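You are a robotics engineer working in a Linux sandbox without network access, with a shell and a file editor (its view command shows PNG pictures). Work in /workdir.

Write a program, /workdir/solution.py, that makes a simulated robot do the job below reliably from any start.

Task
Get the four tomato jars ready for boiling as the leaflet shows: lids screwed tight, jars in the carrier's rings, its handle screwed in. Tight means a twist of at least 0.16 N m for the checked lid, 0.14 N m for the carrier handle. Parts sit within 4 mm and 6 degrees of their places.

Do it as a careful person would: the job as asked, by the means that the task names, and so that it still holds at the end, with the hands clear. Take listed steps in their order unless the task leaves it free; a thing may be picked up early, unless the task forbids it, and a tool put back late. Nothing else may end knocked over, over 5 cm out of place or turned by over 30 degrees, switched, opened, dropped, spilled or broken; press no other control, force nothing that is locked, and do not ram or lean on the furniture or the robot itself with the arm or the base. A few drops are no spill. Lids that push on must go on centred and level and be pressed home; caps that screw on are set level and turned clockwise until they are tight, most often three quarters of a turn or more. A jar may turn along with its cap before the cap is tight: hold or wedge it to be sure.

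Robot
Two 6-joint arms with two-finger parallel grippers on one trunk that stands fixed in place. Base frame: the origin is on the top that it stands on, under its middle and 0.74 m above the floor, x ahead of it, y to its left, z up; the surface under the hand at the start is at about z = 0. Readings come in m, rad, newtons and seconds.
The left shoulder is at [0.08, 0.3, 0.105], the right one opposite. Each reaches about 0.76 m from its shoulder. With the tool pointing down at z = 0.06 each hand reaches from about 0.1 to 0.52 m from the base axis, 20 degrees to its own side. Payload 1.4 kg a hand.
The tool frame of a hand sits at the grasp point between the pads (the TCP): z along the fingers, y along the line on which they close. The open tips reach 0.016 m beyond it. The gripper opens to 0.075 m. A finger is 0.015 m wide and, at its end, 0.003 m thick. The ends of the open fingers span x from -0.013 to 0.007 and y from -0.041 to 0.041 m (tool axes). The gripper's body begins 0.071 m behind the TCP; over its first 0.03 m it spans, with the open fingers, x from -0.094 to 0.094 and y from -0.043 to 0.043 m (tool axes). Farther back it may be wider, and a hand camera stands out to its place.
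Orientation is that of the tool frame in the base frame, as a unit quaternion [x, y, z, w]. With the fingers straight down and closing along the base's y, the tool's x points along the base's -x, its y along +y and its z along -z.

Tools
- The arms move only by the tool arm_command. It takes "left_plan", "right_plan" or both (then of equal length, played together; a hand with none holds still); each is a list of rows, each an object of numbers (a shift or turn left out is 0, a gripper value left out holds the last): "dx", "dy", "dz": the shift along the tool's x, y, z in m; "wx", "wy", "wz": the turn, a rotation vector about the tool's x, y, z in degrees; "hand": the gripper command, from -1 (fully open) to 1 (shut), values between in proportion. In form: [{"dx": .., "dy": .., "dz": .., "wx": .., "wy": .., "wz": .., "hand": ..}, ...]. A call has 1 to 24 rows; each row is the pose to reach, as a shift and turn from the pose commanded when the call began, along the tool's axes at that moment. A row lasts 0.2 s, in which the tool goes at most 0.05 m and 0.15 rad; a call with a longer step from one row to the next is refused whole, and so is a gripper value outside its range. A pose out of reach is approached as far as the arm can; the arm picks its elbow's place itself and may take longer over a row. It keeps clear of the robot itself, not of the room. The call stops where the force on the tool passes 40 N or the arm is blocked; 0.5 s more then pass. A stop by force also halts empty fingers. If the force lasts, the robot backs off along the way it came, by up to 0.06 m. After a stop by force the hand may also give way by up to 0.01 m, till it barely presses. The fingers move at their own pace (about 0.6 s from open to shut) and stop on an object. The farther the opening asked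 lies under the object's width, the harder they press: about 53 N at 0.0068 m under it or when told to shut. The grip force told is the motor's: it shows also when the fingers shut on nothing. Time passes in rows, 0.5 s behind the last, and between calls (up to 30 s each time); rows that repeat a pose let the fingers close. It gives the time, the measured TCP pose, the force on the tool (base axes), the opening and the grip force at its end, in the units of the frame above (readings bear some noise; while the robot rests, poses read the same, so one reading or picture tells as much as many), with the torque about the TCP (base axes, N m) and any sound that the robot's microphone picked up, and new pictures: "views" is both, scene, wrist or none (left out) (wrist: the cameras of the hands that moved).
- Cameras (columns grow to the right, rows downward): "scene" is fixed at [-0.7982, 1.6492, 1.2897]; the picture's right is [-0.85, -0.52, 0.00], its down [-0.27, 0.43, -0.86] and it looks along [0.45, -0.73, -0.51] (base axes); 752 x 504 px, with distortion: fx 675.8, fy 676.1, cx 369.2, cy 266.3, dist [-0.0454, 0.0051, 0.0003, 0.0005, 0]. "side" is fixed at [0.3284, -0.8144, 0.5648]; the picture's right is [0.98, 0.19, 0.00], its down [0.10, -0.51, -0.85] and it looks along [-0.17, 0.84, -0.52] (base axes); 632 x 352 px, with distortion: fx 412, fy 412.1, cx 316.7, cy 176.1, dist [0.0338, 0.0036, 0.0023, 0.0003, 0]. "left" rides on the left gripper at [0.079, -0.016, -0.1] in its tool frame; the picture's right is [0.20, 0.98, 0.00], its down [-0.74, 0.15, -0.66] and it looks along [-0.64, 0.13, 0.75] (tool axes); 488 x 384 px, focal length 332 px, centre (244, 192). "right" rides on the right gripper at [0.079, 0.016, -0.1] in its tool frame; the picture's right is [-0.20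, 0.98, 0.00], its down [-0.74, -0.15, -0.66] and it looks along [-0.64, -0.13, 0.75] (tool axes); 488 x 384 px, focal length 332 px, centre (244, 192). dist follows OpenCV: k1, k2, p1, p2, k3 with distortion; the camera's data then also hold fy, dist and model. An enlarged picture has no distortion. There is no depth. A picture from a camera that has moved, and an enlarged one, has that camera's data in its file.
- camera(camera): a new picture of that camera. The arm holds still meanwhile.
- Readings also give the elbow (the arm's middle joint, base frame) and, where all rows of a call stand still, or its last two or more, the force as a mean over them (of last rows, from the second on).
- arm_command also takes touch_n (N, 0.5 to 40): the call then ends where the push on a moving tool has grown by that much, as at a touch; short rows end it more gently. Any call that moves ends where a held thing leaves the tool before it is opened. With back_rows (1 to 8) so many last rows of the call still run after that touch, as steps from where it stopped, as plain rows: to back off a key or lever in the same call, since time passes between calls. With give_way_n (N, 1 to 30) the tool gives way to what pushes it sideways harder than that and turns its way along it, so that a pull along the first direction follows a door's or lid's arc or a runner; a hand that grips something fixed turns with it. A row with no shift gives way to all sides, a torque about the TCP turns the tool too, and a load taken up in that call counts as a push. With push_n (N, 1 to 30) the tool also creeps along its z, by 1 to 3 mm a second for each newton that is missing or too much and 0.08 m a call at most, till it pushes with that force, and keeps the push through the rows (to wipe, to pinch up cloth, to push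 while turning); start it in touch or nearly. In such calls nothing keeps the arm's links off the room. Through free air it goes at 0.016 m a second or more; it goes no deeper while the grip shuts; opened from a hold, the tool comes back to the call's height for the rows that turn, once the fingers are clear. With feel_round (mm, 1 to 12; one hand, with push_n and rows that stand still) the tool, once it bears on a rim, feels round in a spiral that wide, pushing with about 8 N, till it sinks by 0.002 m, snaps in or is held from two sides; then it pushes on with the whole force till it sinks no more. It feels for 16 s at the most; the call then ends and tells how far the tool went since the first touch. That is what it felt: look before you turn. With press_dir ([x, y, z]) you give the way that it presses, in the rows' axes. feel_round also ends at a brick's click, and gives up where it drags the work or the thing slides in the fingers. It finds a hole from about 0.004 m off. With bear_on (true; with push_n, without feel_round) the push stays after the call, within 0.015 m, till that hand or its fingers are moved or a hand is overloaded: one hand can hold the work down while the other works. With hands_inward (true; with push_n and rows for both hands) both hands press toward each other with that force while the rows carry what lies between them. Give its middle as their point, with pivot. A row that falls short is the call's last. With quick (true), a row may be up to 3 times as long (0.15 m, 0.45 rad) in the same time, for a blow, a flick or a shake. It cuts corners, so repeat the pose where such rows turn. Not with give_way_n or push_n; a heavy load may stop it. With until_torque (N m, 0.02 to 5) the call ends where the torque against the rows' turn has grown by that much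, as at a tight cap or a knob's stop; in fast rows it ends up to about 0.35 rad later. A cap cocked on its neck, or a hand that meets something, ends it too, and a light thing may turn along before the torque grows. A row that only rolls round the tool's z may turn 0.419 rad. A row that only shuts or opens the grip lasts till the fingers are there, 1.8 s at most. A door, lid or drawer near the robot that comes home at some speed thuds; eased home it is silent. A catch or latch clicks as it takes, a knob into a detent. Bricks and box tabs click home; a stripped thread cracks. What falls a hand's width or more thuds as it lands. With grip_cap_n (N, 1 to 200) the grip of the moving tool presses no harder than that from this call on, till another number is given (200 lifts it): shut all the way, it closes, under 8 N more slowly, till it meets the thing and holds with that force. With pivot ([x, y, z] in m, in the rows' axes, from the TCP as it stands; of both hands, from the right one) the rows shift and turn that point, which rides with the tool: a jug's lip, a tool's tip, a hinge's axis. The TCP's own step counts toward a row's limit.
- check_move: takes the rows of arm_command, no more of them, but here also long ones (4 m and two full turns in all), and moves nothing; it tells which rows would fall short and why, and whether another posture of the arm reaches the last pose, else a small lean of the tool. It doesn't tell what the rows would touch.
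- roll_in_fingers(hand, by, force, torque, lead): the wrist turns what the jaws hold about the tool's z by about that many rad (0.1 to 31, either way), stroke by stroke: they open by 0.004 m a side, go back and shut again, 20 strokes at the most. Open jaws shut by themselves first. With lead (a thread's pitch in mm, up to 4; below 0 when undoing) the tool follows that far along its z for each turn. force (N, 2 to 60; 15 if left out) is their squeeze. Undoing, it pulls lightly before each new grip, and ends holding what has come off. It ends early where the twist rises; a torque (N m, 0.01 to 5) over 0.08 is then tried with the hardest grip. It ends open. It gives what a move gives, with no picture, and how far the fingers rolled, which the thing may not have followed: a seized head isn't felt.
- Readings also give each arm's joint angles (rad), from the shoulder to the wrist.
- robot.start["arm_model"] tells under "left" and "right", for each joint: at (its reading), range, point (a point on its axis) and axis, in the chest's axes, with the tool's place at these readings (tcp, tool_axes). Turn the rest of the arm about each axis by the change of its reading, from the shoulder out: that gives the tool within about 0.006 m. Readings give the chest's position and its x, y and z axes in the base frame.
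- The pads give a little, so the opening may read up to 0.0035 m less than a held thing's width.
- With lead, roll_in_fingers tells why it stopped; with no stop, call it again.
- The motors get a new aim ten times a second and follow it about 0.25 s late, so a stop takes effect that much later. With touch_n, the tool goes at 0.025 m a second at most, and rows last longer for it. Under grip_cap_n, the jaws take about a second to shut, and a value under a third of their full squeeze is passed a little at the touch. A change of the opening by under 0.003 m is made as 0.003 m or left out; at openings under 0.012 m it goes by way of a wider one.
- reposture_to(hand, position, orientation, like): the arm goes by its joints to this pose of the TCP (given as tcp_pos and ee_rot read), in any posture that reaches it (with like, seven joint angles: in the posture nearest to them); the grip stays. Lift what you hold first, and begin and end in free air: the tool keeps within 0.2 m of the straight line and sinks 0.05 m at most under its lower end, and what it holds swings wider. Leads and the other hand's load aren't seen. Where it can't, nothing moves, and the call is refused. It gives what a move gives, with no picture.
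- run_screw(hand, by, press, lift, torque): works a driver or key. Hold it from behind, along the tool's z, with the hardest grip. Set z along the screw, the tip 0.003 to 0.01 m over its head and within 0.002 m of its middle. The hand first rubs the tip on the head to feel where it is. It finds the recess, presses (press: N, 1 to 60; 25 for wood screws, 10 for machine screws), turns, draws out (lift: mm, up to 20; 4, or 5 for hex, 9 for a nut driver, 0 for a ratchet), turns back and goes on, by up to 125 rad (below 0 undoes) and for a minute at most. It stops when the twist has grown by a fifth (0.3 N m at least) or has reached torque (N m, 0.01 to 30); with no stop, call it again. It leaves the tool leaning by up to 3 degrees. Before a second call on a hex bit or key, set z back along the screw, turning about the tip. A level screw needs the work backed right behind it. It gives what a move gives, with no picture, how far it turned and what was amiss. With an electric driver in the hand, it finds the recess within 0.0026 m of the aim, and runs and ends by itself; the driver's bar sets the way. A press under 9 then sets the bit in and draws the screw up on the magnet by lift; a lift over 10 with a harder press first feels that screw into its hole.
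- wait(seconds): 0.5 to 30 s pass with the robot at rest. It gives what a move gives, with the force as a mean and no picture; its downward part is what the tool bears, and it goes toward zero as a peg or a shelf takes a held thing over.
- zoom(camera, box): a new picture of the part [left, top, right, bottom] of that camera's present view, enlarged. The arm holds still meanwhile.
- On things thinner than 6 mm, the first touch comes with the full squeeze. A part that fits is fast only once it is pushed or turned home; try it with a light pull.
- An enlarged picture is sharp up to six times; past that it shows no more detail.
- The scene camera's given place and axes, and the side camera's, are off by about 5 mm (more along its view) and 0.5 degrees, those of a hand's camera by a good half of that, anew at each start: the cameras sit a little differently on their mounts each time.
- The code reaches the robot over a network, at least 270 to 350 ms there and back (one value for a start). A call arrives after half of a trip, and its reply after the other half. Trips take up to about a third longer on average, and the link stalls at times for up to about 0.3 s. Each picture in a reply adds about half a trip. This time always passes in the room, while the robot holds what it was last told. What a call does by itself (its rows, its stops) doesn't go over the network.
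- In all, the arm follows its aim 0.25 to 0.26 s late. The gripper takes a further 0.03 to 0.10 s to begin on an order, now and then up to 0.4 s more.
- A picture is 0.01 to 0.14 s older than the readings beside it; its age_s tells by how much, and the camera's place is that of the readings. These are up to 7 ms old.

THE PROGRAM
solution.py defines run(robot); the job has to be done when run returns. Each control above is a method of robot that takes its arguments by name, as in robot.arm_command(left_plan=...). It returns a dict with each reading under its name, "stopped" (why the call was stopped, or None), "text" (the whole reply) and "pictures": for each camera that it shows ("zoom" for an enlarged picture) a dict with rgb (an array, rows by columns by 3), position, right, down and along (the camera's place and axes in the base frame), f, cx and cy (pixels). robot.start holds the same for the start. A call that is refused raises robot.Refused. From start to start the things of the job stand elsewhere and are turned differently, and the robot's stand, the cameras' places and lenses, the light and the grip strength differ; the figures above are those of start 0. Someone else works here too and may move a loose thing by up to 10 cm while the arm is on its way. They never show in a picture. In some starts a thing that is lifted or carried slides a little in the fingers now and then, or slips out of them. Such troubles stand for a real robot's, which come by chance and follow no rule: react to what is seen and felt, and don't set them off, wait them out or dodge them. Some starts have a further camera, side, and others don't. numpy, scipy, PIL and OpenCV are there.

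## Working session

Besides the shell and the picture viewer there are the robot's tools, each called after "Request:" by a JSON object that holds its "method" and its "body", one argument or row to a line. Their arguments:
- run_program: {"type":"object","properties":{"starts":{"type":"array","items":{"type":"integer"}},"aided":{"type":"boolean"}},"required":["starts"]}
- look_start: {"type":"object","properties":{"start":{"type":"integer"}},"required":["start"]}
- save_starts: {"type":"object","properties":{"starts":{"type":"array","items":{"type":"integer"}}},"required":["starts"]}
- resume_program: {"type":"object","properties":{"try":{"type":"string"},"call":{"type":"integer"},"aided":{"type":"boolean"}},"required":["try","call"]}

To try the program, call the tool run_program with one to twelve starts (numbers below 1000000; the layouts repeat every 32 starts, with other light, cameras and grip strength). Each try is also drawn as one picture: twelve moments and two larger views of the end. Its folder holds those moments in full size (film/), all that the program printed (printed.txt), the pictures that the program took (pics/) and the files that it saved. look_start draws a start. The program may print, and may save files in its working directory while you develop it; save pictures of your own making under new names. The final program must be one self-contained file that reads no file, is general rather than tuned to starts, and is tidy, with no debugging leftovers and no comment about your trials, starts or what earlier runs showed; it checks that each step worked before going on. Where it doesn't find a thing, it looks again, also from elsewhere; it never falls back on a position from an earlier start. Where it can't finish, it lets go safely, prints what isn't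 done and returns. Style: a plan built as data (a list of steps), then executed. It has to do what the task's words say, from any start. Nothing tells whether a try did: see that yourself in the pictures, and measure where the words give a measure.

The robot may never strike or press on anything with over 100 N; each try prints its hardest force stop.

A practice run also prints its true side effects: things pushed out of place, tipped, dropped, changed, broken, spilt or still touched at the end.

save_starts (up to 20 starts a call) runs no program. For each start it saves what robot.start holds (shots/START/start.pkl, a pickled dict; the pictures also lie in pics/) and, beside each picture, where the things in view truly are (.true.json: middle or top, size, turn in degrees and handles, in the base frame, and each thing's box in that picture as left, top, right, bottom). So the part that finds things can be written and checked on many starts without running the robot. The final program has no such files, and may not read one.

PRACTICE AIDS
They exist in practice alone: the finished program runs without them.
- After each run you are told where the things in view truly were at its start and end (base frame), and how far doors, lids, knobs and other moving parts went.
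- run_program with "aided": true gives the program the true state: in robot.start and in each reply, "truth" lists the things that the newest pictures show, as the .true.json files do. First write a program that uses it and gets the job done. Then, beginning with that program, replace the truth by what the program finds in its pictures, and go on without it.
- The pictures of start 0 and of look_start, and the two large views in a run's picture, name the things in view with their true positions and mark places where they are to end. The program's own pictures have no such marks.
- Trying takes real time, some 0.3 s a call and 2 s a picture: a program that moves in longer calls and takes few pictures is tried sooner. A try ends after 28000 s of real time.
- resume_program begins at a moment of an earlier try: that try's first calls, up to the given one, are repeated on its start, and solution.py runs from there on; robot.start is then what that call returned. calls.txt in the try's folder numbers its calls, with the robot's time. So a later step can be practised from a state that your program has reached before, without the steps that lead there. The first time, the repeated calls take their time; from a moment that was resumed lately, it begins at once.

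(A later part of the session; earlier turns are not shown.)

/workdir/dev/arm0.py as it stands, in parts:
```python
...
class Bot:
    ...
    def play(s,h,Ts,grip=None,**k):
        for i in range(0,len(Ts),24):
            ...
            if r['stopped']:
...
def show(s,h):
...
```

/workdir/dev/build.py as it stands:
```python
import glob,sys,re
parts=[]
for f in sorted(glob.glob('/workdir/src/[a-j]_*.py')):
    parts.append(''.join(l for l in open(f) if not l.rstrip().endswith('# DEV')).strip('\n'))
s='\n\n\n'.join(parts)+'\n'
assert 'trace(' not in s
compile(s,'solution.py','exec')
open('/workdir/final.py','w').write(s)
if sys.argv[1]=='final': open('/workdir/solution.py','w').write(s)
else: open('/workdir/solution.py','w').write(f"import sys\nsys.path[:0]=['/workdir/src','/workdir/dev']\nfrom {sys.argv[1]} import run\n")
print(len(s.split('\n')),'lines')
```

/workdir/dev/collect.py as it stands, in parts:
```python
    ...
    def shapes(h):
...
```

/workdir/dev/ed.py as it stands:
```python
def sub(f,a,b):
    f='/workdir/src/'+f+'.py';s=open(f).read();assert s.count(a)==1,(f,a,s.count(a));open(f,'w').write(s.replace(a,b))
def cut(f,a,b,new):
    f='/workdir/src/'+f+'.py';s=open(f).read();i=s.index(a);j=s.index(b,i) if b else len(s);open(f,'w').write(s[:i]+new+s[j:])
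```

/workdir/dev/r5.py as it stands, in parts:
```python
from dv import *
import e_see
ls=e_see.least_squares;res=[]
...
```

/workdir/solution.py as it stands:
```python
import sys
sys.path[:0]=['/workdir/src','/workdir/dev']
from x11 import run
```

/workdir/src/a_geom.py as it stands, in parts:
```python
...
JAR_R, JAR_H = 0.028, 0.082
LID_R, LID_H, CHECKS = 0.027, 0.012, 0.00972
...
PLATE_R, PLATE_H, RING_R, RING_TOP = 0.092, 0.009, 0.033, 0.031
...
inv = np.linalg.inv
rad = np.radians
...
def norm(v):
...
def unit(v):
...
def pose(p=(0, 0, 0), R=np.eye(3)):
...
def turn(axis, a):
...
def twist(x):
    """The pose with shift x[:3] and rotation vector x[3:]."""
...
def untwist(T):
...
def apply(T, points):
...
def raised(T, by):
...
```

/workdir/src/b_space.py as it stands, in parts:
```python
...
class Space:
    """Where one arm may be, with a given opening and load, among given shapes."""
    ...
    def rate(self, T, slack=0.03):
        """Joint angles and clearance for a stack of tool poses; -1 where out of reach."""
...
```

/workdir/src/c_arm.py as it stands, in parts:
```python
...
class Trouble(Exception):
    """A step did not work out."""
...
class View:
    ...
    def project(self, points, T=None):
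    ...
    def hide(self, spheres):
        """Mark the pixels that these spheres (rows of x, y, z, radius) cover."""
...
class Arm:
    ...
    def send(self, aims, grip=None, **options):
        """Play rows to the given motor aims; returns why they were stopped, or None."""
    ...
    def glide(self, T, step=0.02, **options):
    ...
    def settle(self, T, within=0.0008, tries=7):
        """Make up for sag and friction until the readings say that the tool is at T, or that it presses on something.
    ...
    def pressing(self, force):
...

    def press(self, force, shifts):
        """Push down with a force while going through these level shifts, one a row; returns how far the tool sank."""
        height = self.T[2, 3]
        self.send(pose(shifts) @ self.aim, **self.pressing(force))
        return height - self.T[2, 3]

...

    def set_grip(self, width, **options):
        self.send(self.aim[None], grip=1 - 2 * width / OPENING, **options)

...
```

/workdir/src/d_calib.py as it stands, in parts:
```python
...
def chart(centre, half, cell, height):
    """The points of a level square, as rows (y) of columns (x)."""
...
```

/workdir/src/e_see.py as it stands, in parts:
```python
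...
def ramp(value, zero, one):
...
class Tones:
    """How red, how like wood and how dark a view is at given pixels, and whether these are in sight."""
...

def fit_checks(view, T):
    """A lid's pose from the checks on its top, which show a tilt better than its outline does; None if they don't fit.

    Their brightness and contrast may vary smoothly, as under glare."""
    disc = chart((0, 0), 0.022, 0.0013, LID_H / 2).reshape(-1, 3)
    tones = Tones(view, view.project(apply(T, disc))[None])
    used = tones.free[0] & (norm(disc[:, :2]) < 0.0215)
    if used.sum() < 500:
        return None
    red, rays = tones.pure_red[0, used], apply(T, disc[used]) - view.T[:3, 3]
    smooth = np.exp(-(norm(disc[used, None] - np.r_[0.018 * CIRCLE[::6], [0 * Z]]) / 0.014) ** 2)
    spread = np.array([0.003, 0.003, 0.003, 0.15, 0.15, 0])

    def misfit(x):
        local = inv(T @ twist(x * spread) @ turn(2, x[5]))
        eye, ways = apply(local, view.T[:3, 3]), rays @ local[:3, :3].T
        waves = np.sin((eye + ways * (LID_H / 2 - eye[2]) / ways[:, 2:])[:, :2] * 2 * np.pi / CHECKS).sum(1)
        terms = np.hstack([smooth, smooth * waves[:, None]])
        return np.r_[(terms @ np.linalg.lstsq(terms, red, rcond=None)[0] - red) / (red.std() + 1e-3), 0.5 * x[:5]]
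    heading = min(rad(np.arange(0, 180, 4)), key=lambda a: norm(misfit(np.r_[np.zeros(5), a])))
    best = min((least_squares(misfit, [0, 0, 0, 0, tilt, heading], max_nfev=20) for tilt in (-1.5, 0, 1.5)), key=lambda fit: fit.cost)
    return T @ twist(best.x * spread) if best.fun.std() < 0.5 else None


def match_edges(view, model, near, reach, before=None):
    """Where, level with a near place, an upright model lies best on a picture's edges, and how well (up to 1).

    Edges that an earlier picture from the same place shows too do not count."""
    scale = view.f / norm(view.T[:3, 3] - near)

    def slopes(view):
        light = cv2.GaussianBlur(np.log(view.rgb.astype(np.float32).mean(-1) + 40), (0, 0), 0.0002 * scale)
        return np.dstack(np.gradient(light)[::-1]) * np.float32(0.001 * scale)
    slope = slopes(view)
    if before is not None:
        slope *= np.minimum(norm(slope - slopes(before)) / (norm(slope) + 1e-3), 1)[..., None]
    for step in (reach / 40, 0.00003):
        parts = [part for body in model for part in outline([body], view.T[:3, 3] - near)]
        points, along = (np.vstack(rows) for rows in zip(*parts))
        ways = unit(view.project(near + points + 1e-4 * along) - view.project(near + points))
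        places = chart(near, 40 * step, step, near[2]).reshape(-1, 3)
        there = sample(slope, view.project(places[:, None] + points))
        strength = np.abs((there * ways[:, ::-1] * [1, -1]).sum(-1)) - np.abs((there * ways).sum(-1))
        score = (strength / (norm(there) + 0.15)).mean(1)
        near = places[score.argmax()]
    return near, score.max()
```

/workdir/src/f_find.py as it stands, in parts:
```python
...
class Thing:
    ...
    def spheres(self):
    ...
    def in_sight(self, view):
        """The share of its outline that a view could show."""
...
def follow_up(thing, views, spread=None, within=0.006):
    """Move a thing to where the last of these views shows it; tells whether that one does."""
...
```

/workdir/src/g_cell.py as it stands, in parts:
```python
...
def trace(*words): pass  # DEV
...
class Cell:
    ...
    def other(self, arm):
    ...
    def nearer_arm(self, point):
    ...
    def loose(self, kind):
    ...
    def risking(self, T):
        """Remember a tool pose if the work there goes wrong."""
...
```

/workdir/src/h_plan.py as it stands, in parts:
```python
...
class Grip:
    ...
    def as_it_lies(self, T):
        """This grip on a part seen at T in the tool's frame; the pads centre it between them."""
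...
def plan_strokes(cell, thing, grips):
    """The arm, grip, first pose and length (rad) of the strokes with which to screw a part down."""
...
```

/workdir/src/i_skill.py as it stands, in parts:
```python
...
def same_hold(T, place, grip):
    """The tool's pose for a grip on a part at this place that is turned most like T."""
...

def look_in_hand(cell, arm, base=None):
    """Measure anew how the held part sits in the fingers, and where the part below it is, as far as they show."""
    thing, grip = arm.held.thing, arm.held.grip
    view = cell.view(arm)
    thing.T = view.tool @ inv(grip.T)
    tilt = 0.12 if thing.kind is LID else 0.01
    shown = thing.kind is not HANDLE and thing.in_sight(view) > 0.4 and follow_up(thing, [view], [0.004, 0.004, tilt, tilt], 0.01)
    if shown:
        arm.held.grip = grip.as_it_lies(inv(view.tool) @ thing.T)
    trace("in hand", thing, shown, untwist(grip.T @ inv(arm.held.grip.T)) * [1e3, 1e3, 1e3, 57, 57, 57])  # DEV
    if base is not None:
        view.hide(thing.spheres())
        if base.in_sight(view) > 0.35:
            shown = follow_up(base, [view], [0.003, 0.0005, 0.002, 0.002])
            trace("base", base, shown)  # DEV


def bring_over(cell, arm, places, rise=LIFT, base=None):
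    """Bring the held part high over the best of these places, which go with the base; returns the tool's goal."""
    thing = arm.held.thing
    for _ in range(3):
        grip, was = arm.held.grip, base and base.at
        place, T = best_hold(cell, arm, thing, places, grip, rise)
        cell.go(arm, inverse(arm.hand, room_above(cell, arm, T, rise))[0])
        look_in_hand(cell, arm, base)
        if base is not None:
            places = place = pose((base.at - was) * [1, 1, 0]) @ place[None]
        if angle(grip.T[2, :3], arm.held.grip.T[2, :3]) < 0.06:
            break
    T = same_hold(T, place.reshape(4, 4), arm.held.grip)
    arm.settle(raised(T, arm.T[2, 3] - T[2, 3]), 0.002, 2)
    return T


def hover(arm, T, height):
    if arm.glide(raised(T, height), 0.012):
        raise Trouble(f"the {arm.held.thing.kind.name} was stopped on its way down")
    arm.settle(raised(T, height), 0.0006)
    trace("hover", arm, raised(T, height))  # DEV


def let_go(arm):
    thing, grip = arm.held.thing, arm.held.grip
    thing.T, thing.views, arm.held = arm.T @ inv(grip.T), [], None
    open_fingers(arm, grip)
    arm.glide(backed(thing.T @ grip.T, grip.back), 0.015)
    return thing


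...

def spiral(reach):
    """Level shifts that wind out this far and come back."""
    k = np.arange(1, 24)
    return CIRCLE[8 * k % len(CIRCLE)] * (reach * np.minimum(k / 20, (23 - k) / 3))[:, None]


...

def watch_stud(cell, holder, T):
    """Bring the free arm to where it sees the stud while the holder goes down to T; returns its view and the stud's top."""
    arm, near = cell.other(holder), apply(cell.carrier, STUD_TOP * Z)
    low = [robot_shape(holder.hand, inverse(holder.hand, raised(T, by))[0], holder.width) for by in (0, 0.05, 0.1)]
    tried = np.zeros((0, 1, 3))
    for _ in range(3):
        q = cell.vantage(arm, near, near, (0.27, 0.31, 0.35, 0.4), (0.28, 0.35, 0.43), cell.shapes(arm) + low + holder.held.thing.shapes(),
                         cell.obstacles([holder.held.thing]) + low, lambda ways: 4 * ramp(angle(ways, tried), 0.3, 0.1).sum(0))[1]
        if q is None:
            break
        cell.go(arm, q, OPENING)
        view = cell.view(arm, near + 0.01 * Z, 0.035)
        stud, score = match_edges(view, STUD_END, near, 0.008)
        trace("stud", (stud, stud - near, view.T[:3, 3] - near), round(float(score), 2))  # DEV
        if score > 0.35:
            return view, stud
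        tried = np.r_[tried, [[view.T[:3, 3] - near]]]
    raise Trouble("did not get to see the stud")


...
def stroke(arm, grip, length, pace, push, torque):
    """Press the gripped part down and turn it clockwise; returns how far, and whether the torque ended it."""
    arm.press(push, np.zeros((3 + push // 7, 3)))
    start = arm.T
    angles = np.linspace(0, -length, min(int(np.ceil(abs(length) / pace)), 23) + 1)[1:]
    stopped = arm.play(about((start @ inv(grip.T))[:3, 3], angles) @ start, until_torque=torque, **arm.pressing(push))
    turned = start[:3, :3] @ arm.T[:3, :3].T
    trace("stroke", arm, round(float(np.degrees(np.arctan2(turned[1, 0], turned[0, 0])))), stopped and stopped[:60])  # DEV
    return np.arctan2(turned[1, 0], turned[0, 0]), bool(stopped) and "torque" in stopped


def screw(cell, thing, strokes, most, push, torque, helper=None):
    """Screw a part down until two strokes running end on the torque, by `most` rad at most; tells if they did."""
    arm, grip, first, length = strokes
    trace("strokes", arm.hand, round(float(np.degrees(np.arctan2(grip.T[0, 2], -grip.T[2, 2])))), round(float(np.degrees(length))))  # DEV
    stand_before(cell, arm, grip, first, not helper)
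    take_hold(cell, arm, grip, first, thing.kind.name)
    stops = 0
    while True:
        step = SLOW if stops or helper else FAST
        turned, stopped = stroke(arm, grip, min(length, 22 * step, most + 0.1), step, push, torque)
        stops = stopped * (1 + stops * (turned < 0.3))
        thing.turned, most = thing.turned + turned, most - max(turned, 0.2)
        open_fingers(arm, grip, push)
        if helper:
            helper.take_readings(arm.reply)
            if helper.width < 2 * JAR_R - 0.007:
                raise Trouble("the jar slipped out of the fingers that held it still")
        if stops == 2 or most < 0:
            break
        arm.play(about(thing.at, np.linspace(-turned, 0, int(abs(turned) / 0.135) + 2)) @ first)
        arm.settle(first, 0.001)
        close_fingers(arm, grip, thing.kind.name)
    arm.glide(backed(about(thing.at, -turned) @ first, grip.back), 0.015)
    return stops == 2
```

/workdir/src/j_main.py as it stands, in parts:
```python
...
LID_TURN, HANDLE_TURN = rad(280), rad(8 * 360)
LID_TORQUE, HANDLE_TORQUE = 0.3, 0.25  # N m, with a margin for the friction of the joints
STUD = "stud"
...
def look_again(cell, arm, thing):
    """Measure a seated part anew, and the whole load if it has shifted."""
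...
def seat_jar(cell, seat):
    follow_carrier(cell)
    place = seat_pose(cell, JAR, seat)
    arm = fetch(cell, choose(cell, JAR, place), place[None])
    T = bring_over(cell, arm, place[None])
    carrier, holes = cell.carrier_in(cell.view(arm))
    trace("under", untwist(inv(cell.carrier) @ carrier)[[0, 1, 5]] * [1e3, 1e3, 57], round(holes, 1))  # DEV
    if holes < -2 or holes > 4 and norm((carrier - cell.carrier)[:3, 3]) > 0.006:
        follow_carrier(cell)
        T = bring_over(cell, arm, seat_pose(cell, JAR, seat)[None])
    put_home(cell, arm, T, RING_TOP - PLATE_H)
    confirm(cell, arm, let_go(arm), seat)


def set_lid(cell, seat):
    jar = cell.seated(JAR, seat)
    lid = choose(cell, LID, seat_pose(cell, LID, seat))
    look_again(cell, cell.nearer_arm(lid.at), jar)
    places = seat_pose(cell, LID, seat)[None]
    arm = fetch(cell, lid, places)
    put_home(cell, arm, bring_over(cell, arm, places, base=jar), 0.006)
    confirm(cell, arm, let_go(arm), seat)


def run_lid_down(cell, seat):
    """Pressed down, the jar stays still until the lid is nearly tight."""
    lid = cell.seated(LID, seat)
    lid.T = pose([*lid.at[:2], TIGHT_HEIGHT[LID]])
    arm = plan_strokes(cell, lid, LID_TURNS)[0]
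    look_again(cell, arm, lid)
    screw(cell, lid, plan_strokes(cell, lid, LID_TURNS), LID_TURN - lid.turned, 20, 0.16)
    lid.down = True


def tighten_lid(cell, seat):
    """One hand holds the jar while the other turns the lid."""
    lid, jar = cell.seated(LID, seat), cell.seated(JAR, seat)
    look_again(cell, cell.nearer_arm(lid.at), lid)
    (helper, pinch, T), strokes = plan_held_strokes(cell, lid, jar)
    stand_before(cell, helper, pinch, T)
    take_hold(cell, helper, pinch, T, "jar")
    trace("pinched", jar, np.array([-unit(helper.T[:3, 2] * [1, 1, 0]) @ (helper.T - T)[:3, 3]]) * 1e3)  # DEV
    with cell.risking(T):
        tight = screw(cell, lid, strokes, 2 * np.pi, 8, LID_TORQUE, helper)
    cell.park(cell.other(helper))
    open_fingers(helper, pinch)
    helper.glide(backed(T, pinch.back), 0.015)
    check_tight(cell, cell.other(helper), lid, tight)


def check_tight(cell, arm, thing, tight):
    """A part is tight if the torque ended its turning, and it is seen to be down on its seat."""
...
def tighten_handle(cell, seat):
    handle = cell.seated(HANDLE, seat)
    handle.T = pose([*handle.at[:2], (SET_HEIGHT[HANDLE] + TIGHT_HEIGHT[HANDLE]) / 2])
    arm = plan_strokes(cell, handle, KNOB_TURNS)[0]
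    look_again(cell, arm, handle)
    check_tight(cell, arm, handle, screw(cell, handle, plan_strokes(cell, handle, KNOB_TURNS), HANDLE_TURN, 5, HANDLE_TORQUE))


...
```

```bash
cd /workdir/dev && python3 - <<'E'
from ed import *
cut('e_see','def fit_checks','def match_edges','''def fit_checks(view, T):
    """A lid's pose from the checks on its top, which show a tilt better than its outline does; None if they don't fit.

    Their contrast is evened out, and where glare washes them out they do not count."""
    disc = chart((0, 0), 0.022, 0.001, LID_H / 2)
    tones = Tones(view, view.project(apply(T, disc)))
    inside = tones.free & (norm(disc[..., :2]) < 0.022)

    def local_mean(values):
        return ndimage.gaussian_filter(values * inside, 4.5) / (ndimage.gaussian_filter(1.0 * inside, 4.5) + 1e-6)
    red = tones.pure_red - local_mean(tones.pure_red)
    contrast = np.sqrt(local_mean(red ** 2)) * inside
    used = contrast > 0.25 * contrast.max()
    if used.sum() < 400:
        return None
    red, rays = red[used] / (contrast[used] + 0.02), apply(T, disc[used]) - view.T[:3, 3]
    spread = np.array([0.003, 0.003, 0.003, 0.15, 0.15, 0])

    def misfit(x):
        local = inv(T @ twist(x * spread) @ turn(2, x[5]))
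        eye, ways = apply(local, view.T[:3, 3]), rays @ local[:3, :3].T
        spots = (eye + ways * (LID_H / 2 - eye[2]) / ways[:, 2:])[:, :2]
        return np.r_[0.82 * np.tanh(2 * np.sin(spots * 2 * np.pi / CHECKS)).sum(1) - red / red.std(), x[:5]]
    heading = min(rad(np.arange(0, 360, 4)), key=lambda a: norm(misfit(np.r_[np.zeros(5), a])))
    best = min((least_squares(misfit, [0, 0, 0, 0, tilt, heading], max_nfev=20) for tilt in (-1.5, 0, 1.5)), key=lambda fit: fit.cost)
    return T @ twist(best.x * spread) if best.fun.std() < 0.6 else None


''')
cut('i_skill','def look_in_hand','def bring_over','''def look_in_hand(cell, arm, base=None):
    """Measure anew how the held part sits in the fingers, and where the part below it is, as far as they show."""
    thing, grip = arm.held.thing, arm.held.grip
    view = cell.view(arm)
    thing.T = view.tool @ inv(grip.T)
    tilt = 0.12 if thing.kind is LID else 0.01
    shown = thing.kind is not HANDLE and thing.in_sight(view) > 0.4 and follow_up(thing, [view], [0.004, 0.004, tilt, tilt], 0.01)
    if thing.kind is LID and (T := fit_checks(view, thing.T)) is not None:
        thing.T, shown = T, True
        trace("checks")  # DEV
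    if shown:
        arm.held.grip = grip.as_it_lies(inv(view.tool) @ thing.T)
    trace("in hand", thing, shown, untwist(grip.T @ inv(arm.held.grip.T)) * [1e3, 1e3, 1e3, 57, 57, 57])  # DEV
    if base is not None:
        view.hide(thing.spheres())
        if base.in_sight(view) > 0.35:
            shown = follow_up(base, [view], [0.003, 0.0005, 0.002, 0.002])
            trace("base", base, shown)  # DEV


''')
cut('i_skill','def hover','def let_go','''def hover(arm, T, height):
    """Come down to a height over T. Each of the last steps corrects the one before, so no joint has to turn back."""
    if arm.glide(raised(T, min(height + 0.011, arm.T[2, 3] - T[2, 3])), 0.012):
        raise Trouble(f"the {arm.held.thing.kind.name} was stopped on its way down")
    for left in (0.008, 0.0055, 0.0035, 0.002, 0.001, 0.0005, 0):
        arm.settle(raised(T, height + left), 0, 1)
        if left < 0.003 and norm((arm.T - T)[:2, 3]) < 0.0006:
            break
    trace("hover", arm, raised(T, height))  # DEV


''')
cut('i_skill','def spiral','def watch_stud','''def land(cell, arm, T, rim):
    """Lower the held part toward T; returns the share of the rim's height by which its highest side stays up."""
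    thing, level = arm.held.thing, (T @ inv(arm.held.grip.T))[2, 3]
    if not arm.lower(T[2, 3] - 0.012):
        raise Trouble(f"the {thing.kind.name} met nothing to rest on")
    for push in (10, 0):
        look_in_hand(cell, arm)
        share = (thing.at[2] + thing.kind.radius * norm(thing.T[:2, 2]) - level) / rim
        trace("down", arm, T, thing, round(float(share), 2))  # DEV
        if not push or not 0.25 < share < 0.8:
            return share
        arm.press(push, 5)


def put_home(cell, arm, T, rim, play):
    """Lower the held part into its seat, where the tool is at T. The seat has a rim so high, and so much play.

    A part that lands on the rim is lifted and tried at the likeliest spot that is left; it leans away from the seat."""
    thing, place = arm.held.thing, (T @ inv(arm.held.grip.T))[:3, 3]
    spots = chart(place, 4 * play, play / 4, place[2]).reshape(-1, 3)
    chance = np.exp(-norm(spots - place) / (0.6 * play))
    with cell.risking(T):
        for k in range(8):
            hover(arm, T, rim + play / 2)
            over = (arm.T @ inv(arm.held.grip.T))[:3, 3]
            if land(cell, arm, T, rim) < 0.5 + 0.03 * k:
                return
            away = (np.array([over, thing.at])[:, None] - spots) * [1, 1, 0]
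            chance *= (0.02 + ramp(norm(away).min(0), 0.5 * play, 1.5 * play)) * (0.2 + ramp(unit(away[1]) @ thing.T[:3, 2], 0, 0.1))
            arm.glide(raised(arm.T, 0.014), 0.012)
            T = same_hold(T, pose(spots[chance.argmax()]), arm.held.grip)
            if not Space(arm, cell.shapes(arm), arm.held.grip.opening).rate(T[None], 0.01)[1][0] > 0:
                break
        raise Trouble(f"the {thing.kind.name} did not go into its place")


''')
cut('c_arm','    def press(self','    def set_grip','''    def press(self, force, rows):
        """Push down with a force for so many rows; returns how far the tool sank."""
        height = self.T[2, 3]
        self.send(np.array(rows * [self.aim]), **self.pressing(force))
        return height - self.T[2, 3]

    def lower(self, floor):
        """Sink under a light push; tells whether the tool came to rest above this height."""
        while self.T[2, 3] > floor:
            if self.press(4, 14) < 0.002:
                return True
        return False

''')
sub('i_skill','arm.press(push, np.zeros((3 + push // 7, 3)))','arm.press(push, 3 + push // 7)')
sub('i_skill','''def screw(cell, thing, strokes, most, push, torque, helper=None):
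    """Screw a part down until two strokes running end on the torque, by `most` rad at most; tells if they did."""''',
'''def screw(cell, thing, strokes, most, push, torques, give, helper=None):
    """Screw a part down, by `most` rad at most; tells whether it came to a stop.

    A stroke has to end on the first torque, and a further one on the second with no more than some give (rad)."""''')
sub('i_skill','''step, push, torque)
        stops = stopped * (1 + stops * (turned < 0.3))
''','''step, push, torques[stops > 0])
        tight = stopped and stops > 0 and turned < give * stops
        stops = stopped * (1 + stops * bool(turned < 0.3))
''')
sub('i_skill','if stops == 2 or most < 0:','if tight or most < 0:')
sub('i_skill','    return stops == 2','    return tight')
sub('j_main','LID_TORQUE, HANDLE_TORQUE = 0.3, 0.25  # N m, with a margin for the friction of the joints','LID_TORQUES, HANDLE_TORQUES = (0.3, 0.55), (0.25, 0.32)  # N m, with a margin for the friction of the joints')
sub('j_main','20, 0.16)','20, (0.16, 0.16), 0.3)')
sub('j_main','8, LID_TORQUE, helper)','8, LID_TORQUES, 0.09, helper)')
sub('j_main','''    check_tight(cell, arm, handle, screw(cell, handle, plan_strokes(cell, handle, KNOB_TURNS), HANDLE_TURN, 5, HANDLE_TORQUE))''',
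'''    tight = screw(cell, handle, plan_strokes(cell, handle, KNOB_TURNS), HANDLE_TURN, 5, HANDLE_TORQUES, 0.2)
    check_tight(cell, arm, handle, tight)''')
sub('j_main','RING_TOP - PLATE_H)','RING_TOP - PLATE_H, 0.004)')
sub('j_main','base=jar), 0.006)','base=jar), 0.006, 0.002)')
sub('j_main','''    look_again(cell, cell.nearer_arm(lid.at), jar)
''','''    if all(norm((other.at - jar.at)[:2]) > JAR_R for other in cell.loose(LID)):
        look_again(cell, cell.nearer_arm(lid.at), jar)
''')
E
grep -n "def rate" -B22 -A12 ../src/b_space.py; sed -i 's/^import e_see/import e_see/' r5.py; OPENBLAS_NUM_THREADS=1 python3 r5.py 1 3 8 15 22 26; grep -n "jar\b" ../runs/034_start13/notes.txt | cut -c1-170 | tail -42
```

```text
85-    def clearance(self, q):
86-        """The least distance to the shapes and to the arm's own foot and upper arm."""
87-        q = np.atleast_2d(q)
88-        if len(q) > 1500:
89-            return np.concatenate([self.clearance(part) for part in np.array_split(q, len(q) // 1000 + 1)])
90-        P, R = links(self.hand, q)
91-        arm, arm_radii = arm_spheres(self.hand, q)
92-        centres = np.concatenate([apply(pose(P[4], R[5]), self.tool[:, :3]), arm], 1)
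93-        radii = np.r_[self.tool[:, 3], arm_radii + 0.004]
94-        least = np.minimum.reduce([(shape(centres) - radii).min(-1) for shape in self.shapes])
95-        near = norm(P[4][:, None] - GUARDS[:, :3]).min(1) < 0.22
96-        if near.any():
97-            read = apply(forward(self.hand, self.arm.read_joints(q[near], 1)), self.bare[:, :3])
98-            gaps = np.minimum.reduce([norm(read - guard[:3]) - guard[3] for guard in GUARDS]) - self.bare[:, 3]
99-            least[near] = np.minimum(least[near], gaps.min(1))
100-        n = len(self.tool) + 3
101-        p = (centres[:, :n] - P[0][:, None]) @ R[0]
102-        base = cylinder(pose([-0.02, 0, -0.105]), 0.037, 0, 0.07)(p)
103-        shoulder = cylinder(turn(0, np.pi / 2), 0.036, -0.042, 0.042)(p)
104-        upper = cylinder(pose(), 0.034, 0, UPPER_ARM)((centres[:, :n] - P[0][:, None]) @ R[1])
105-        return np.minimum(least, (np.minimum.reduce([base, shoulder, upper]) - radii[:n]).min(-1) - 0.003)
106-
107:    def rate(self, T, slack=0.03):
108-        """Joint angles and clearance for a stack of tool poses; -1 where out of reach."""
109-        q, spare = self.arm.reach(T)
110-        clear = np.full(len(T), -1.0)
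111-        if (spare > slack).any():
112-            clear[spare > slack] = self.clearance(q[spare > slack])
113-        return q, clear
114-
115-    def route(self, start, goal, margin, rng):
116-        """Corners of a way in joint space that keeps the margin, less only close to its ends."""
117-        ends = np.array([start, goal])
118-        tight = np.minimum(self.clearance(ends) - 0.003, margin)
119-        slack = min(self.arm.reach(forward(self.hand, ends))[1].min(), 0.02) - 0.01
1 1 err [ 1.6  0.5 -0.3 -0.2] [0.6 0.5 0.5 0.3] res max 0.28 edge seated [-1.7 -0.1] not [4.2 5.4 5.6 5.9] in hand y,tiltx [-0.2  0.3]
3 0 err [-0.1 -0.1 -0.5 -0.1] [0.4 0.5 0.3 0.3] res max 0.20 edge seated [-1.4 -0.6 -0.1] not [1.6 5.4 5.6 5.6] in hand y,tiltx [-0.2 -0.8]
8 0 err [ 1.1  0.1 -0.6  0.4] [0.3 0.6 0.7 0.7] res max 0.39 edge seated [-1.   0.8  0.8] not [4.4 4.5 4.8 4.9] in hand y,tiltx [-0.   0.3]
15 0 err [ 1.1 -0.7 -0.1  0. ] [0.7 0.5 0.4 0.4] res max 0.37 edge seated [-0.5  0.   1.6] not [5.2 5.3 5.5 5.7] in hand y,tiltx [-0.4  0.1]
22 0 err [ 1.3 -0.   0.2 -0.1] [0.9 0.6 0.5 0.5] res max 0.42 edge seated [-1.4] not [5.2 5.4 5.9 6.4] in hand y,tiltx [0.1 0.3]
26 0 err [1.5 0.1 0.  0.2] [0.4 0.4 0.6 0.9] res max 0.55 edge seated [-1.1 -0.2 -0.1] not [4.1 4.9 5.1 5.8] in hand y,tiltx [-0.1 -1.2]
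76: 723.0 c351 v150 STEP stand jar 2 in its ring
78: 742.1 c358 v153 inspect jar[252 354  53] t0 h-166 err[-0.2  0.2  1.7] tt0 ty-163 2 2 0.74
79: 742.1 c358 v153 plan jar[252 354  53] t0 h-166 err[-0.2  0.2  1.7] tt0 ty-163 0.15 left 0 None
80: 746.9 c360 v154 last look jar[252 354  53] t0 h177 err[-0.2  0.2  1.7] tt0 ty-163 True
83: 758.4 c366 v155 in hand jar[402 113 120] t1 h-116 err[ 0.2  0.1 -0.1] tt0 ty-103 True [ 0.1  0.  -1.1  0.  -0.4  0. ]
87: 774.6 c373 v156 down l[399.9 110.3  65.4] F[1.8 0.1 4.4] M0.03 w55.4 g47 off[-0.1  0.2  0.3] 0.3deg jar[402 113 120] t1 h-116 err[ 2.2  0.1 69.9] tt0 ty-103
88: 784.4 c379 v158 inspect jar[401 113  51] t0 h-151 err[1.1 0.2 1.2] tt0 ty-103 2 2 0.75
89: 784.4 c379 v158 confirm jar[401 113  51] t0 h-151 err[1.1 0.2 1.2] tt0 ty-103 True True [0.4 0.5 1.2]
90: 784.4 c379 v158 STEP stand jar 3 in its ring
92: 824.8 c385 v161 inspect jar[284 499  28] t91 h87 err[-0.9  0.9  1. ] tt90 ty-3 2 2 0.49
93: 824.8 c385 v161 plan jar[284 499  28] t91 h87 err[-0.9  0.9  1. ] tt90 ty-3 4.74 left 16 [195  96  28] [-500 -866    0]
94: 854.9 c387 v162 last look jar[285 500  27] t91 h86 err[-0.3  1.9  0.1] tt90 ty-3 True
97: 874.8 c397 v163 in hand jar[197  96 156] t90 h-119 err[ 1.1 -0.4 -0.4] tt88 ty160 True [ 0.9  0.  -1.5  0.   0.2  0. ]
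99: 888.9 c403 v163 down l[196.   97.5  28.6] F[-1.  -1.7  4. ] M-0.03 w54.8 g44 off[ 0.6  0.7 -0.7] 0.1deg True jar[197  96 156] t90 h-119 err[  3.1  -1.4 127.6] tt89 ty
100: 898.0 c409 v165 inspect jar[194  96  28] t92 h-120 err[-1.1 -0.3 -0.5] tt90 ty151 2 2 0.55
101: 898.0 c409 v165 plan jar[194  96  28] t92 h-120 err[-1.1 -0.3 -0.5] tt90 ty151 2.54 right 12 [145  21  41] [   0    0 1000]
102: 930.0 c413 v166 last look jar[194  95  28] t92 h-118 err[-0.8 -0.5  0.4] tt90 ty151 True
105: 948.3 c423 v167 in hand jar[147  18 155] t2 h139 err[ 2.6 -1.9 -0. ] tt1 ty123 False [-0.  0.  0.  0. -0.  0.]
107: 963.4 c430 v167 down r[140.8  23.5  52.2] F[ 0.4 -1.3  3.4] M-0.01 w54.8 g44 off[-2.6  0.9  0.8] 1.9deg True jar[147  18 155] t2 h139 err[  5.6  -4.9 113. ] tt3 ty12
108: 979.0 c437 v169 inspect jar[139  24  43] t2 h-51 err[-0.6  0.6  2.1] tt0 ty122 2 1 0.32
109: 982.2 c439 v170 inspect jar[139  23  43] t2 h-56 err[-0.8  0.2  1.6] tt0 ty122 3 2 0.48
110: 982.2 c439 v170 plan jar[139  23  43] t2 h-56 err[-0.8  0.2  1.6] tt0 ty122 0.07 left 0 None
111: 985.9 c441 v171 last look jar[139  23  42] t1 h-64 err[-0.8 -0.4  1.1] tt0 ty122 True
114:1002.7 c449 v172 in hand jar[299  56 139] t1 h-13 err[1.9 0.4 1. ] tt2 ty-57 True [ 0.3  0.   0.5  0.  -0.4  0. ]
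118:1020.3 c457 v173 down l[304.8  58.8  63.8] F[-1.6  1.4  3.1] M-0.02 w55.4 g49 off[ 1.4 -0.7  1. ] 0.3deg jar[299  56 139] t1 h-13 err[-2.1 -1.6 88. ] tt2 ty-57
119:1029.4 c463 v175 inspect jar[301  58  52] t0 h-24 err[0.2 0.1 2.1] tt0 ty-57 2 2 0.6
120:1029.4 c463 v175 confirm jar[301  58  52] t0 h-24 err[0.2 0.1 2.1] tt0 ty-57 True True [0.3 0.1 2.1]
121:1029.4 c463 v175 STEP stand jar 4 in its ring
123:1040.8 c469 v178 inspect jar[488 237  31] t85 h88 err[0.4 1.2 2.7] tt90 ty-1 2 2 0.48
124:1044.5 c471 v179 mouth jar[488 238  32] t88 h89 err[0.1 2.2 3.7] tt90 ty-1 True [18.5  0. ]
125:1044.5 c471 v179 plan jar[488 238  32] t88 h89 err[0.1 2.2 3.7] tt90 ty-1 inf left 0 None
126:1044.5 c471 v179 TROUBLE stand jar 4 in its ring found no way to bring the jar to its place
134:1165.3 c530 v205 inspect jar[489 236  32] t89 h87 err[ 1.4 -0.4  4.2] tt90 ty-1 2 2 0.52
135:1170.1 c532 v206 mouth jar[489 236  30] t92 h88 err[ 1.2 -0.1  1.8] tt90 ty-1 True [13.8  0. ]
136:1170.1 c532 v206 found jar[489 236  30] t92 h88 err[ 1.2 -0.1  1.8] tt90 ty-1 0.44
137:1170.1 c532 v206 STEP stand jar 4 in its ring
139:1185.4 c538 v209 inspect jar[489 238  31] t88 h87 err[0.7 1.6 2.7] tt90 ty-1 2 2 0.51
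140:1185.4 c538 v209 plan jar[489 238  31] t88 h87 err[0.7 1.6 2.7] tt90 ty-1 inf left 0 None
141:1185.4 c538 v209 TROUBLE stand jar 4 in its ring found no way to bring the jar to its place
149:1305.0 c597 v235 inspect jar[490 236  29] t95 h87 err[ 1.8 -0.4  1.2] tt90 ty-1 2 2 0.53
150:1310.4 c599 v236 mouth jar[490 236  28] t95 h87 err[ 1.8 -0.1 -0.1] tt90 ty-1 True [14.1  0. ]
151:1310.4 c599 v236 found jar[490 236  28] t95 h87 err[ 1.8 -0.1 -0.1] tt90 ty-1 0.4
```

```bash
cd /workdir/dev && sed -n 1,60p ../runs/034_start13/notes.txt | cut -c1-180; python3 dv.py 3 034_13:176,177,178
```

```text
   0.0 c0 v0 STEP find the carrier and the parts
 167.5 c86 v38 calibrated 6 16 22
 167.5 c86 v38 found lid[ 238 -255   13] t5 h134 err[ 0.9 -1.4 -3.3] tt0 ty51 0.8
 167.5 c86 v38 found jar[412 260  49] t0 h-150 err[ 0.9  0.9 -2. ] tt0 ty-113 0.79
 167.5 c86 v38 found lid[ 366 -246   15] t3 h151 err[ 0.3 -0.7 -1. ] tt0 ty62 0.79
 167.5 c86 v38 found lid[451 -77  16] t15 h67 err[-1.1 -0.5  3.1] tt16 ty104 0.75
 167.5 c86 v38 found lid[ 196 -147   16] t17 h170 err[-0.6  0.1  2. ] tt17 ty-91 0.67
 167.5 c86 v38 found jar[285 501  26] t90 h87 err[ 0.3  2.5 -1.4] tt90 ty-3 0.62
 167.5 c86 v38 found jar[300 268  50] t0 h-180 err[ 0.2  0.2 -0.7] tt0 ty147 0.59
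 192.1 c92 v40 inspect handle[ 471 -227   21] t83 h-142 err[ 0.4 -0.3  1.3] tt83 ty-36 2 2 0.57
 192.1 c92 v40 found handle[ 471 -227   21] t83 h-142 err[ 0.4 -0.3  1.3] tt83 ty-36 0.54
 278.9 c138 v61 found lid[ 196 -147   14] t17 h171 err[-1.3 -0.  -0.4] tt17 ty-91 0.86
 278.9 c138 v61 found lid[ 366 -246   15] t2 h126 err[-0.  -0.8 -0.6] tt0 ty62 0.8
 278.9 c138 v61 found jar[411 259  49] t0 h-170 err[ 0.1  0.3 -1.8] tt0 ty-113 0.73
 278.9 c138 v61 found lid[453 -76  13] t15 h65 err[ 0.8  0.  -0.1] tt16 ty104 0.71
 278.9 c138 v61 found jar[286 505  19] t94 h87 err[ 1.1  7.  -7.9] tt90 ty-3 0.67
 278.9 c138 v61 found jar[300 268  51] t0 h-161 err[ 0.1 -0.3 -0.3] tt0 ty147 0.61
 278.9 c138 v61 found handle[ 473 -227   18] t85 h-142 err[ 1.7 -0.4 -1.5] tt83 ty-36 0.58
 278.9 c138 v61 found lid[ 238 -256   16] t7 h127 err[ 0.9 -1.7 -0.2] tt0 ty51 0.56
 366.9 c180 v80 found lid[452 -76  11] t15 h66 err[ 0.2  0.2 -1.6] tt16 ty104 0.92
 366.9 c180 v80 found jar[411 260  50] t0 h-156 err[ 0.2  0.8 -1.5] tt0 ty-113 0.81
 366.9 c180 v80 found jar[250 352  53] t0 h-59 err[-1.6 -2.3  1.5] tt0 ty-163 0.75
 366.9 c180 v80 found lid[ 195 -147   16] t17 h-175 err[-2.2  0.4  2. ] tt17 ty-91 0.69
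 366.9 c180 v80 found jar[298 267  53] t0 h-52 err[-2.2 -1.3  1.7] tt0 ty147 0.69
 366.9 c180 v80 found jar[286 500  25] t91 h85 err[ 1.1  2.  -1.7] tt90 ty-3 0.66
 379.6 c184 v82 inspect lid[ 367 -245   16] t2 h-81 err[ 0.7 -0.5  0. ] tt0 ty62 2 2 0.8
 379.6 c184 v82 found lid[ 367 -245   16] t2 h-81 err[ 0.7 -0.5  0. ] tt0 ty62 0.54
 385.1 c188 v84 inspect handle[ 471 -226   24] t83 h-142 err[0.2 0.5 3.6] tt83 ty-36 2 2 0.58
 385.1 c188 v84 found handle[ 471 -226   24] t83 h-142 err[0.2 0.5 3.6] tt83 ty-36 0.3
 393.1 c192 v86 inspect lid[ 239 -256   13] t1 h-111 err[ 1.8 -1.5 -2.6] tt0 ty51 2 2 0.8
 393.1 c192 v86 found lid[ 239 -256   13] t1 h-111 err[ 1.8 -1.5 -2.6] tt0 ty51 0.21
 393.1 c192 v86 STEP stand jar 1 in its ring
 400.0 c195 v87 ring [ 0.1 -0.2  0. ] 27.9
 409.4 c199 v89 inspect jar[412 260  52] t1 h-169 err[0.5 0.9 1. ] tt0 ty-113 2 2 0.67
 409.4 c199 v89 plan jar[412 260  52] t1 h-169 err[0.5 0.9 1. ] tt0 ty-113 0.2 left 1 None
 416.0 c201 v90 last look jar[412 259  51] t1 h-175 err[ 1.1 -0.3  0.4] tt0 ty-113 True
 423.4 c205 v90 at grip l[408.9 258.4  63.7] F[-2.  -0.4 -0.5] M-0.03 w71.9 g0 off[-0.1  0.1 -1.1] 0.0deg
 424.6 c206 v90 closed l[409.1 258.6  63.9] F[ 1.8 -0.4  0.2] M0.02 w54.8 g44
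 430.1 c209 v91 in hand jar[378  37 142] t1 h131 err[0.  0.7 1.2] tt1 ty-173 True [-1.2  0.   1.1  0.  -0.4  0. ]
 430.1 c210 v92 under [-1.8  2.3  2.5] 3.3
 430.1 c210 v92 offset 5.0
 435.7 c213 v92 hover l[382.2  39.9  89.3] F[-2.3  1.  -4.7] M-0.01 w54.8 g45 off[ 0.3 -0.1 -0.2] 0.2deg
 446.8 c216 v92 down l[380.1  39.2  62.6] F[ 1.  -0.6  4.5] M-0.01 w54.8 g45 off[-1.8 -0.8  1.2] 0.5deg jar[378  37 142] t1 h131 err[-3.  -0.3 92.2] tt1 ty-173
 459.4 c222 v94 inspect jar[381  38  52] t0 h153 err[0.5 0.5 1.7] tt0 ty-173 2 1 0.36
 462.8 c224 v95 inspect jar[381  38  52] t0 h105 err[0.7 0.6 1.5] tt0 ty-173 3 2 0.51
 462.8 c224 v95 confirm jar[381  38  52] t0 h105 err[0.7 0.6 1.5] tt0 ty-173 True True [2.2 1.3 1.5]
 462.8 c224 v95 STEP stand jar 2 in its ring
 465.7 c226 v96 ring [-0.4  0.6  0. ] 20.9
 475.0 c230 v98 inspect jar[300 268  52] t0 h39 err[-0.5  0.1  1. ] tt0 ty147 2 2 0.69
 475.0 c230 v98 plan jar[300 268  52] t0 h39 err[-0.5  0.1  1. ] tt0 ty147 0.14 left 0 None
 479.7 c232 v99 last look jar[300 268  52] t0 h140 err[-0.  -0.1  1.2] tt0 ty147 True
 484.7 c234 v99 at grip l[297.4 265.7  65.6] F[2.8 1.3 0.9] M-0.02 w71.9 g0 off[-0.2 -0.3 -0.6] 0.1deg
 486.0 c235 v99 closed l[297.6 265.7  65.6] F[-2.1  0.1 -0.3] M-0.01 w55.4 g48
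 491.0 c237 v99 TROUBLE stand jar 2 in its ring the jar slipped out of the fingers
 580.3 c287 v121 carrier [-1.2 -0.9 -0.3]
 580.3 c287 v121 found lid[451 -76  16] t16 h66 err[-1.1  0.1  3.2] tt16 ty104 0.88
 580.3 c287 v121 found lid[ 238 -255   13] t5 h135 err[ 0.9 -1.2 -2.8] tt0 ty51 0.72
 580.3 c287 v121 found lid[ 366 -246   15] t2 h132 err[ 0.  -0.8 -0.7] tt0 ty62 0.71
 580.3 c287 v121 found jar[285 500  25] t90 h87 err[ 0.3  2.3 -1.7] tt90 ty-3 0.65
 580.3 c287 v121 found lid[ 196 -147   14] t16 h169 err[-0.6 -0.   0.3] tt17 ty-91 0.59
```

View /workdir/v/a.png

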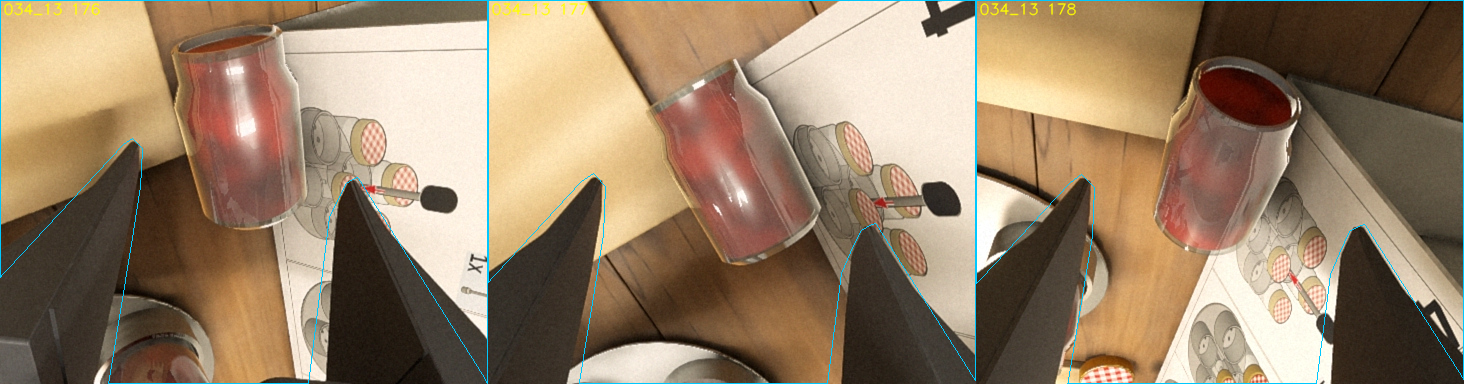

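```bash
cd /workdir/dev && python3 - <<'E'
from ed import *
sub('i_skill','if not Space(arm, cell.shapes(arm), arm.held.grip.opening).rate(T[None], 0.01)[1][0] > 0:','if Space(arm, cell.shapes(arm), arm.held.grip.opening).rate(T[None], 0.005)[1][0] < -0.004:')
E
cd .. && python3 dev/build.py final && python3 -c "import solution"
```

```text
2287 lines
```

Request:
{"method": "run_program", "body": {
  "starts": [33,43]
}}

```text
start 33: the program ran to its end; ended at 2186 s after 1112 calls; force stops 0; side effects: none; picture: runs/036_start33/film.png
truly, at the start (base frame, m): jar carrier middle [0.325, 0.136, 0.016], turned -95.0 degrees; tomato jar middle [0.208, 0.419, 0.051], turned 24.0 degrees; tomato jar middle [0.236, 0.3, 0.051], turned -13.0 degrees; tomato jar middle [0.394, 0.458, 0.051], turned -143.0 degrees; tomato jar middle [0.427, 0.33, 0.051], turned 72.0 degrees; checked lid middle [0.318, -0.02, 0.014], turned -75.0 degrees; checked lid middle [0.214, -0.226, 0.016], turned -34.0 degrees; checked lid middle [0.428, -0.034, 0.015], turned 87.0 degrees; checked lid middle [0.321, -0.227, 0.016], turned -110.0 degrees; carrier handle middle [0.312, -0.099, 0.024], turned 128.0 degrees; jar board middle [0.336, 0.362, 0.005], turned -88.0 degrees; lid board middle [0.319, -0.129, 0.011], turned -90.0 degrees; preserves leaflet middle [0.598, 0.113, 0.133], turned -89.0 degrees; trivet base middle [0.575, 0.467, 0.011], turned -90.0 degrees
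truly, at the end (base frame, m): jar carrier middle [0.333, 0.137, 0.016], turned -92.0 degrees; tomato jar middle [0.291, 0.099, 0.05], turned 174.0 degrees; tomato jar middle [0.371, 0.095, 0.05], turned 35.0 degrees; tomato jar middle [0.294, 0.181, 0.05], turned 137.0 degrees; tomato jar middle [0.374, 0.176, 0.05], turned 16.0 degrees; checked lid middle [0.371, 0.095, 0.087], turned -42.0 degrees; checked lid middle [0.294, 0.181, 0.087], turned -167.0 degrees; checked lid middle [0.374, 0.176, 0.087], turned -136.0 degrees; checked lid middle [0.291, 0.099, 0.087], turned 72.0 degrees; carrier handle middle [0.333, 0.137, 0.078], turned -138.0 degrees; jar board middle [0.336, 0.362, 0.005], turned -88.0 degrees; lid board middle [0.319, -0.129, 0.011], turned -90.0 degrees
Trying to set the handle on its stud: the handle did not find its stud.
All done.

start 43: the program ran to its end; ended at 1768 s after 866 calls; force stops 0; side effects: none; picture: runs/036_start43/film.png
truly, at the start (base frame, m): jar carrier middle [0.358, 0.097, 0.016], turned -179.0 degrees; tomato jar middle [0.241, 0.424, 0.051], turned -103.0 degrees; tomato jar middle [0.293, 0.268, 0.051], turned 95.0 degrees; tomato jar middle [0.346, 0.383, 0.051], turned 116.0 degrees; tomato jar middle [0.375, 0.285, 0.051], turned 135.0 degrees; checked lid middle [0.206, -0.128, 0.014], turned -69.0 degrees; checked lid middle [0.219, -0.241, 0.015], turned 7.0 degrees; checked lid middle [0.359, -0.121, 0.016], turned -116.0 degrees; checked lid middle [0.441, -0.233, 0.016], turned 125.0 degrees; carrier handle middle [0.276, -0.088, 0.02], turned 100.0 degrees; jar board middle [0.325, 0.339, 0.005], turned -81.0 degrees; lid board middle [0.344, -0.163, 0.011],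 turned -91.0 degrees; trivet base middle [0.575, 0.417, 0.011], turned -90.0 degrees; preserves leaflet middle [0.598, 0.021, 0.133], turned -90.0 degrees
truly, at the end (base frame, m): jar carrier middle [0.358, 0.095, 0.016], turned -179.0 degrees; tomato jar middle [0.319, 0.136, 0.05], turned -174.0 degrees; tomato jar middle [0.399, 0.055, 0.05], turned 25.0 degrees; tomato jar middle [0.319, 0.053, 0.05], turned 41.0 degrees; tomato jar middle [0.397, 0.137, 0.05], turned -60.0 degrees; checked lid middle [0.397, 0.137, 0.087], turned 112.0 degrees; checked lid middle [0.319, 0.136, 0.087], turned -159.0 degrees; checked lid middle [0.399, 0.055, 0.087], turned -36.0 degrees; checked lid middle [0.319, 0.053, 0.087], turned -103.0 degrees; carrier handle middle [0.358, 0.095, 0.078], turned 172.0 degrees; jar board middle [0.325, 0.339, 0.005], turned -81.0 degrees; lid board middle [0.344, -0.163, 0.011], turned -91.0 degrees
All done.
```

```bash
cd /workdir && cp final.py dev/final_036.txt && python3 dev/build.py devrun && python3 -c "import solution"
```

```text
2287 lines
```

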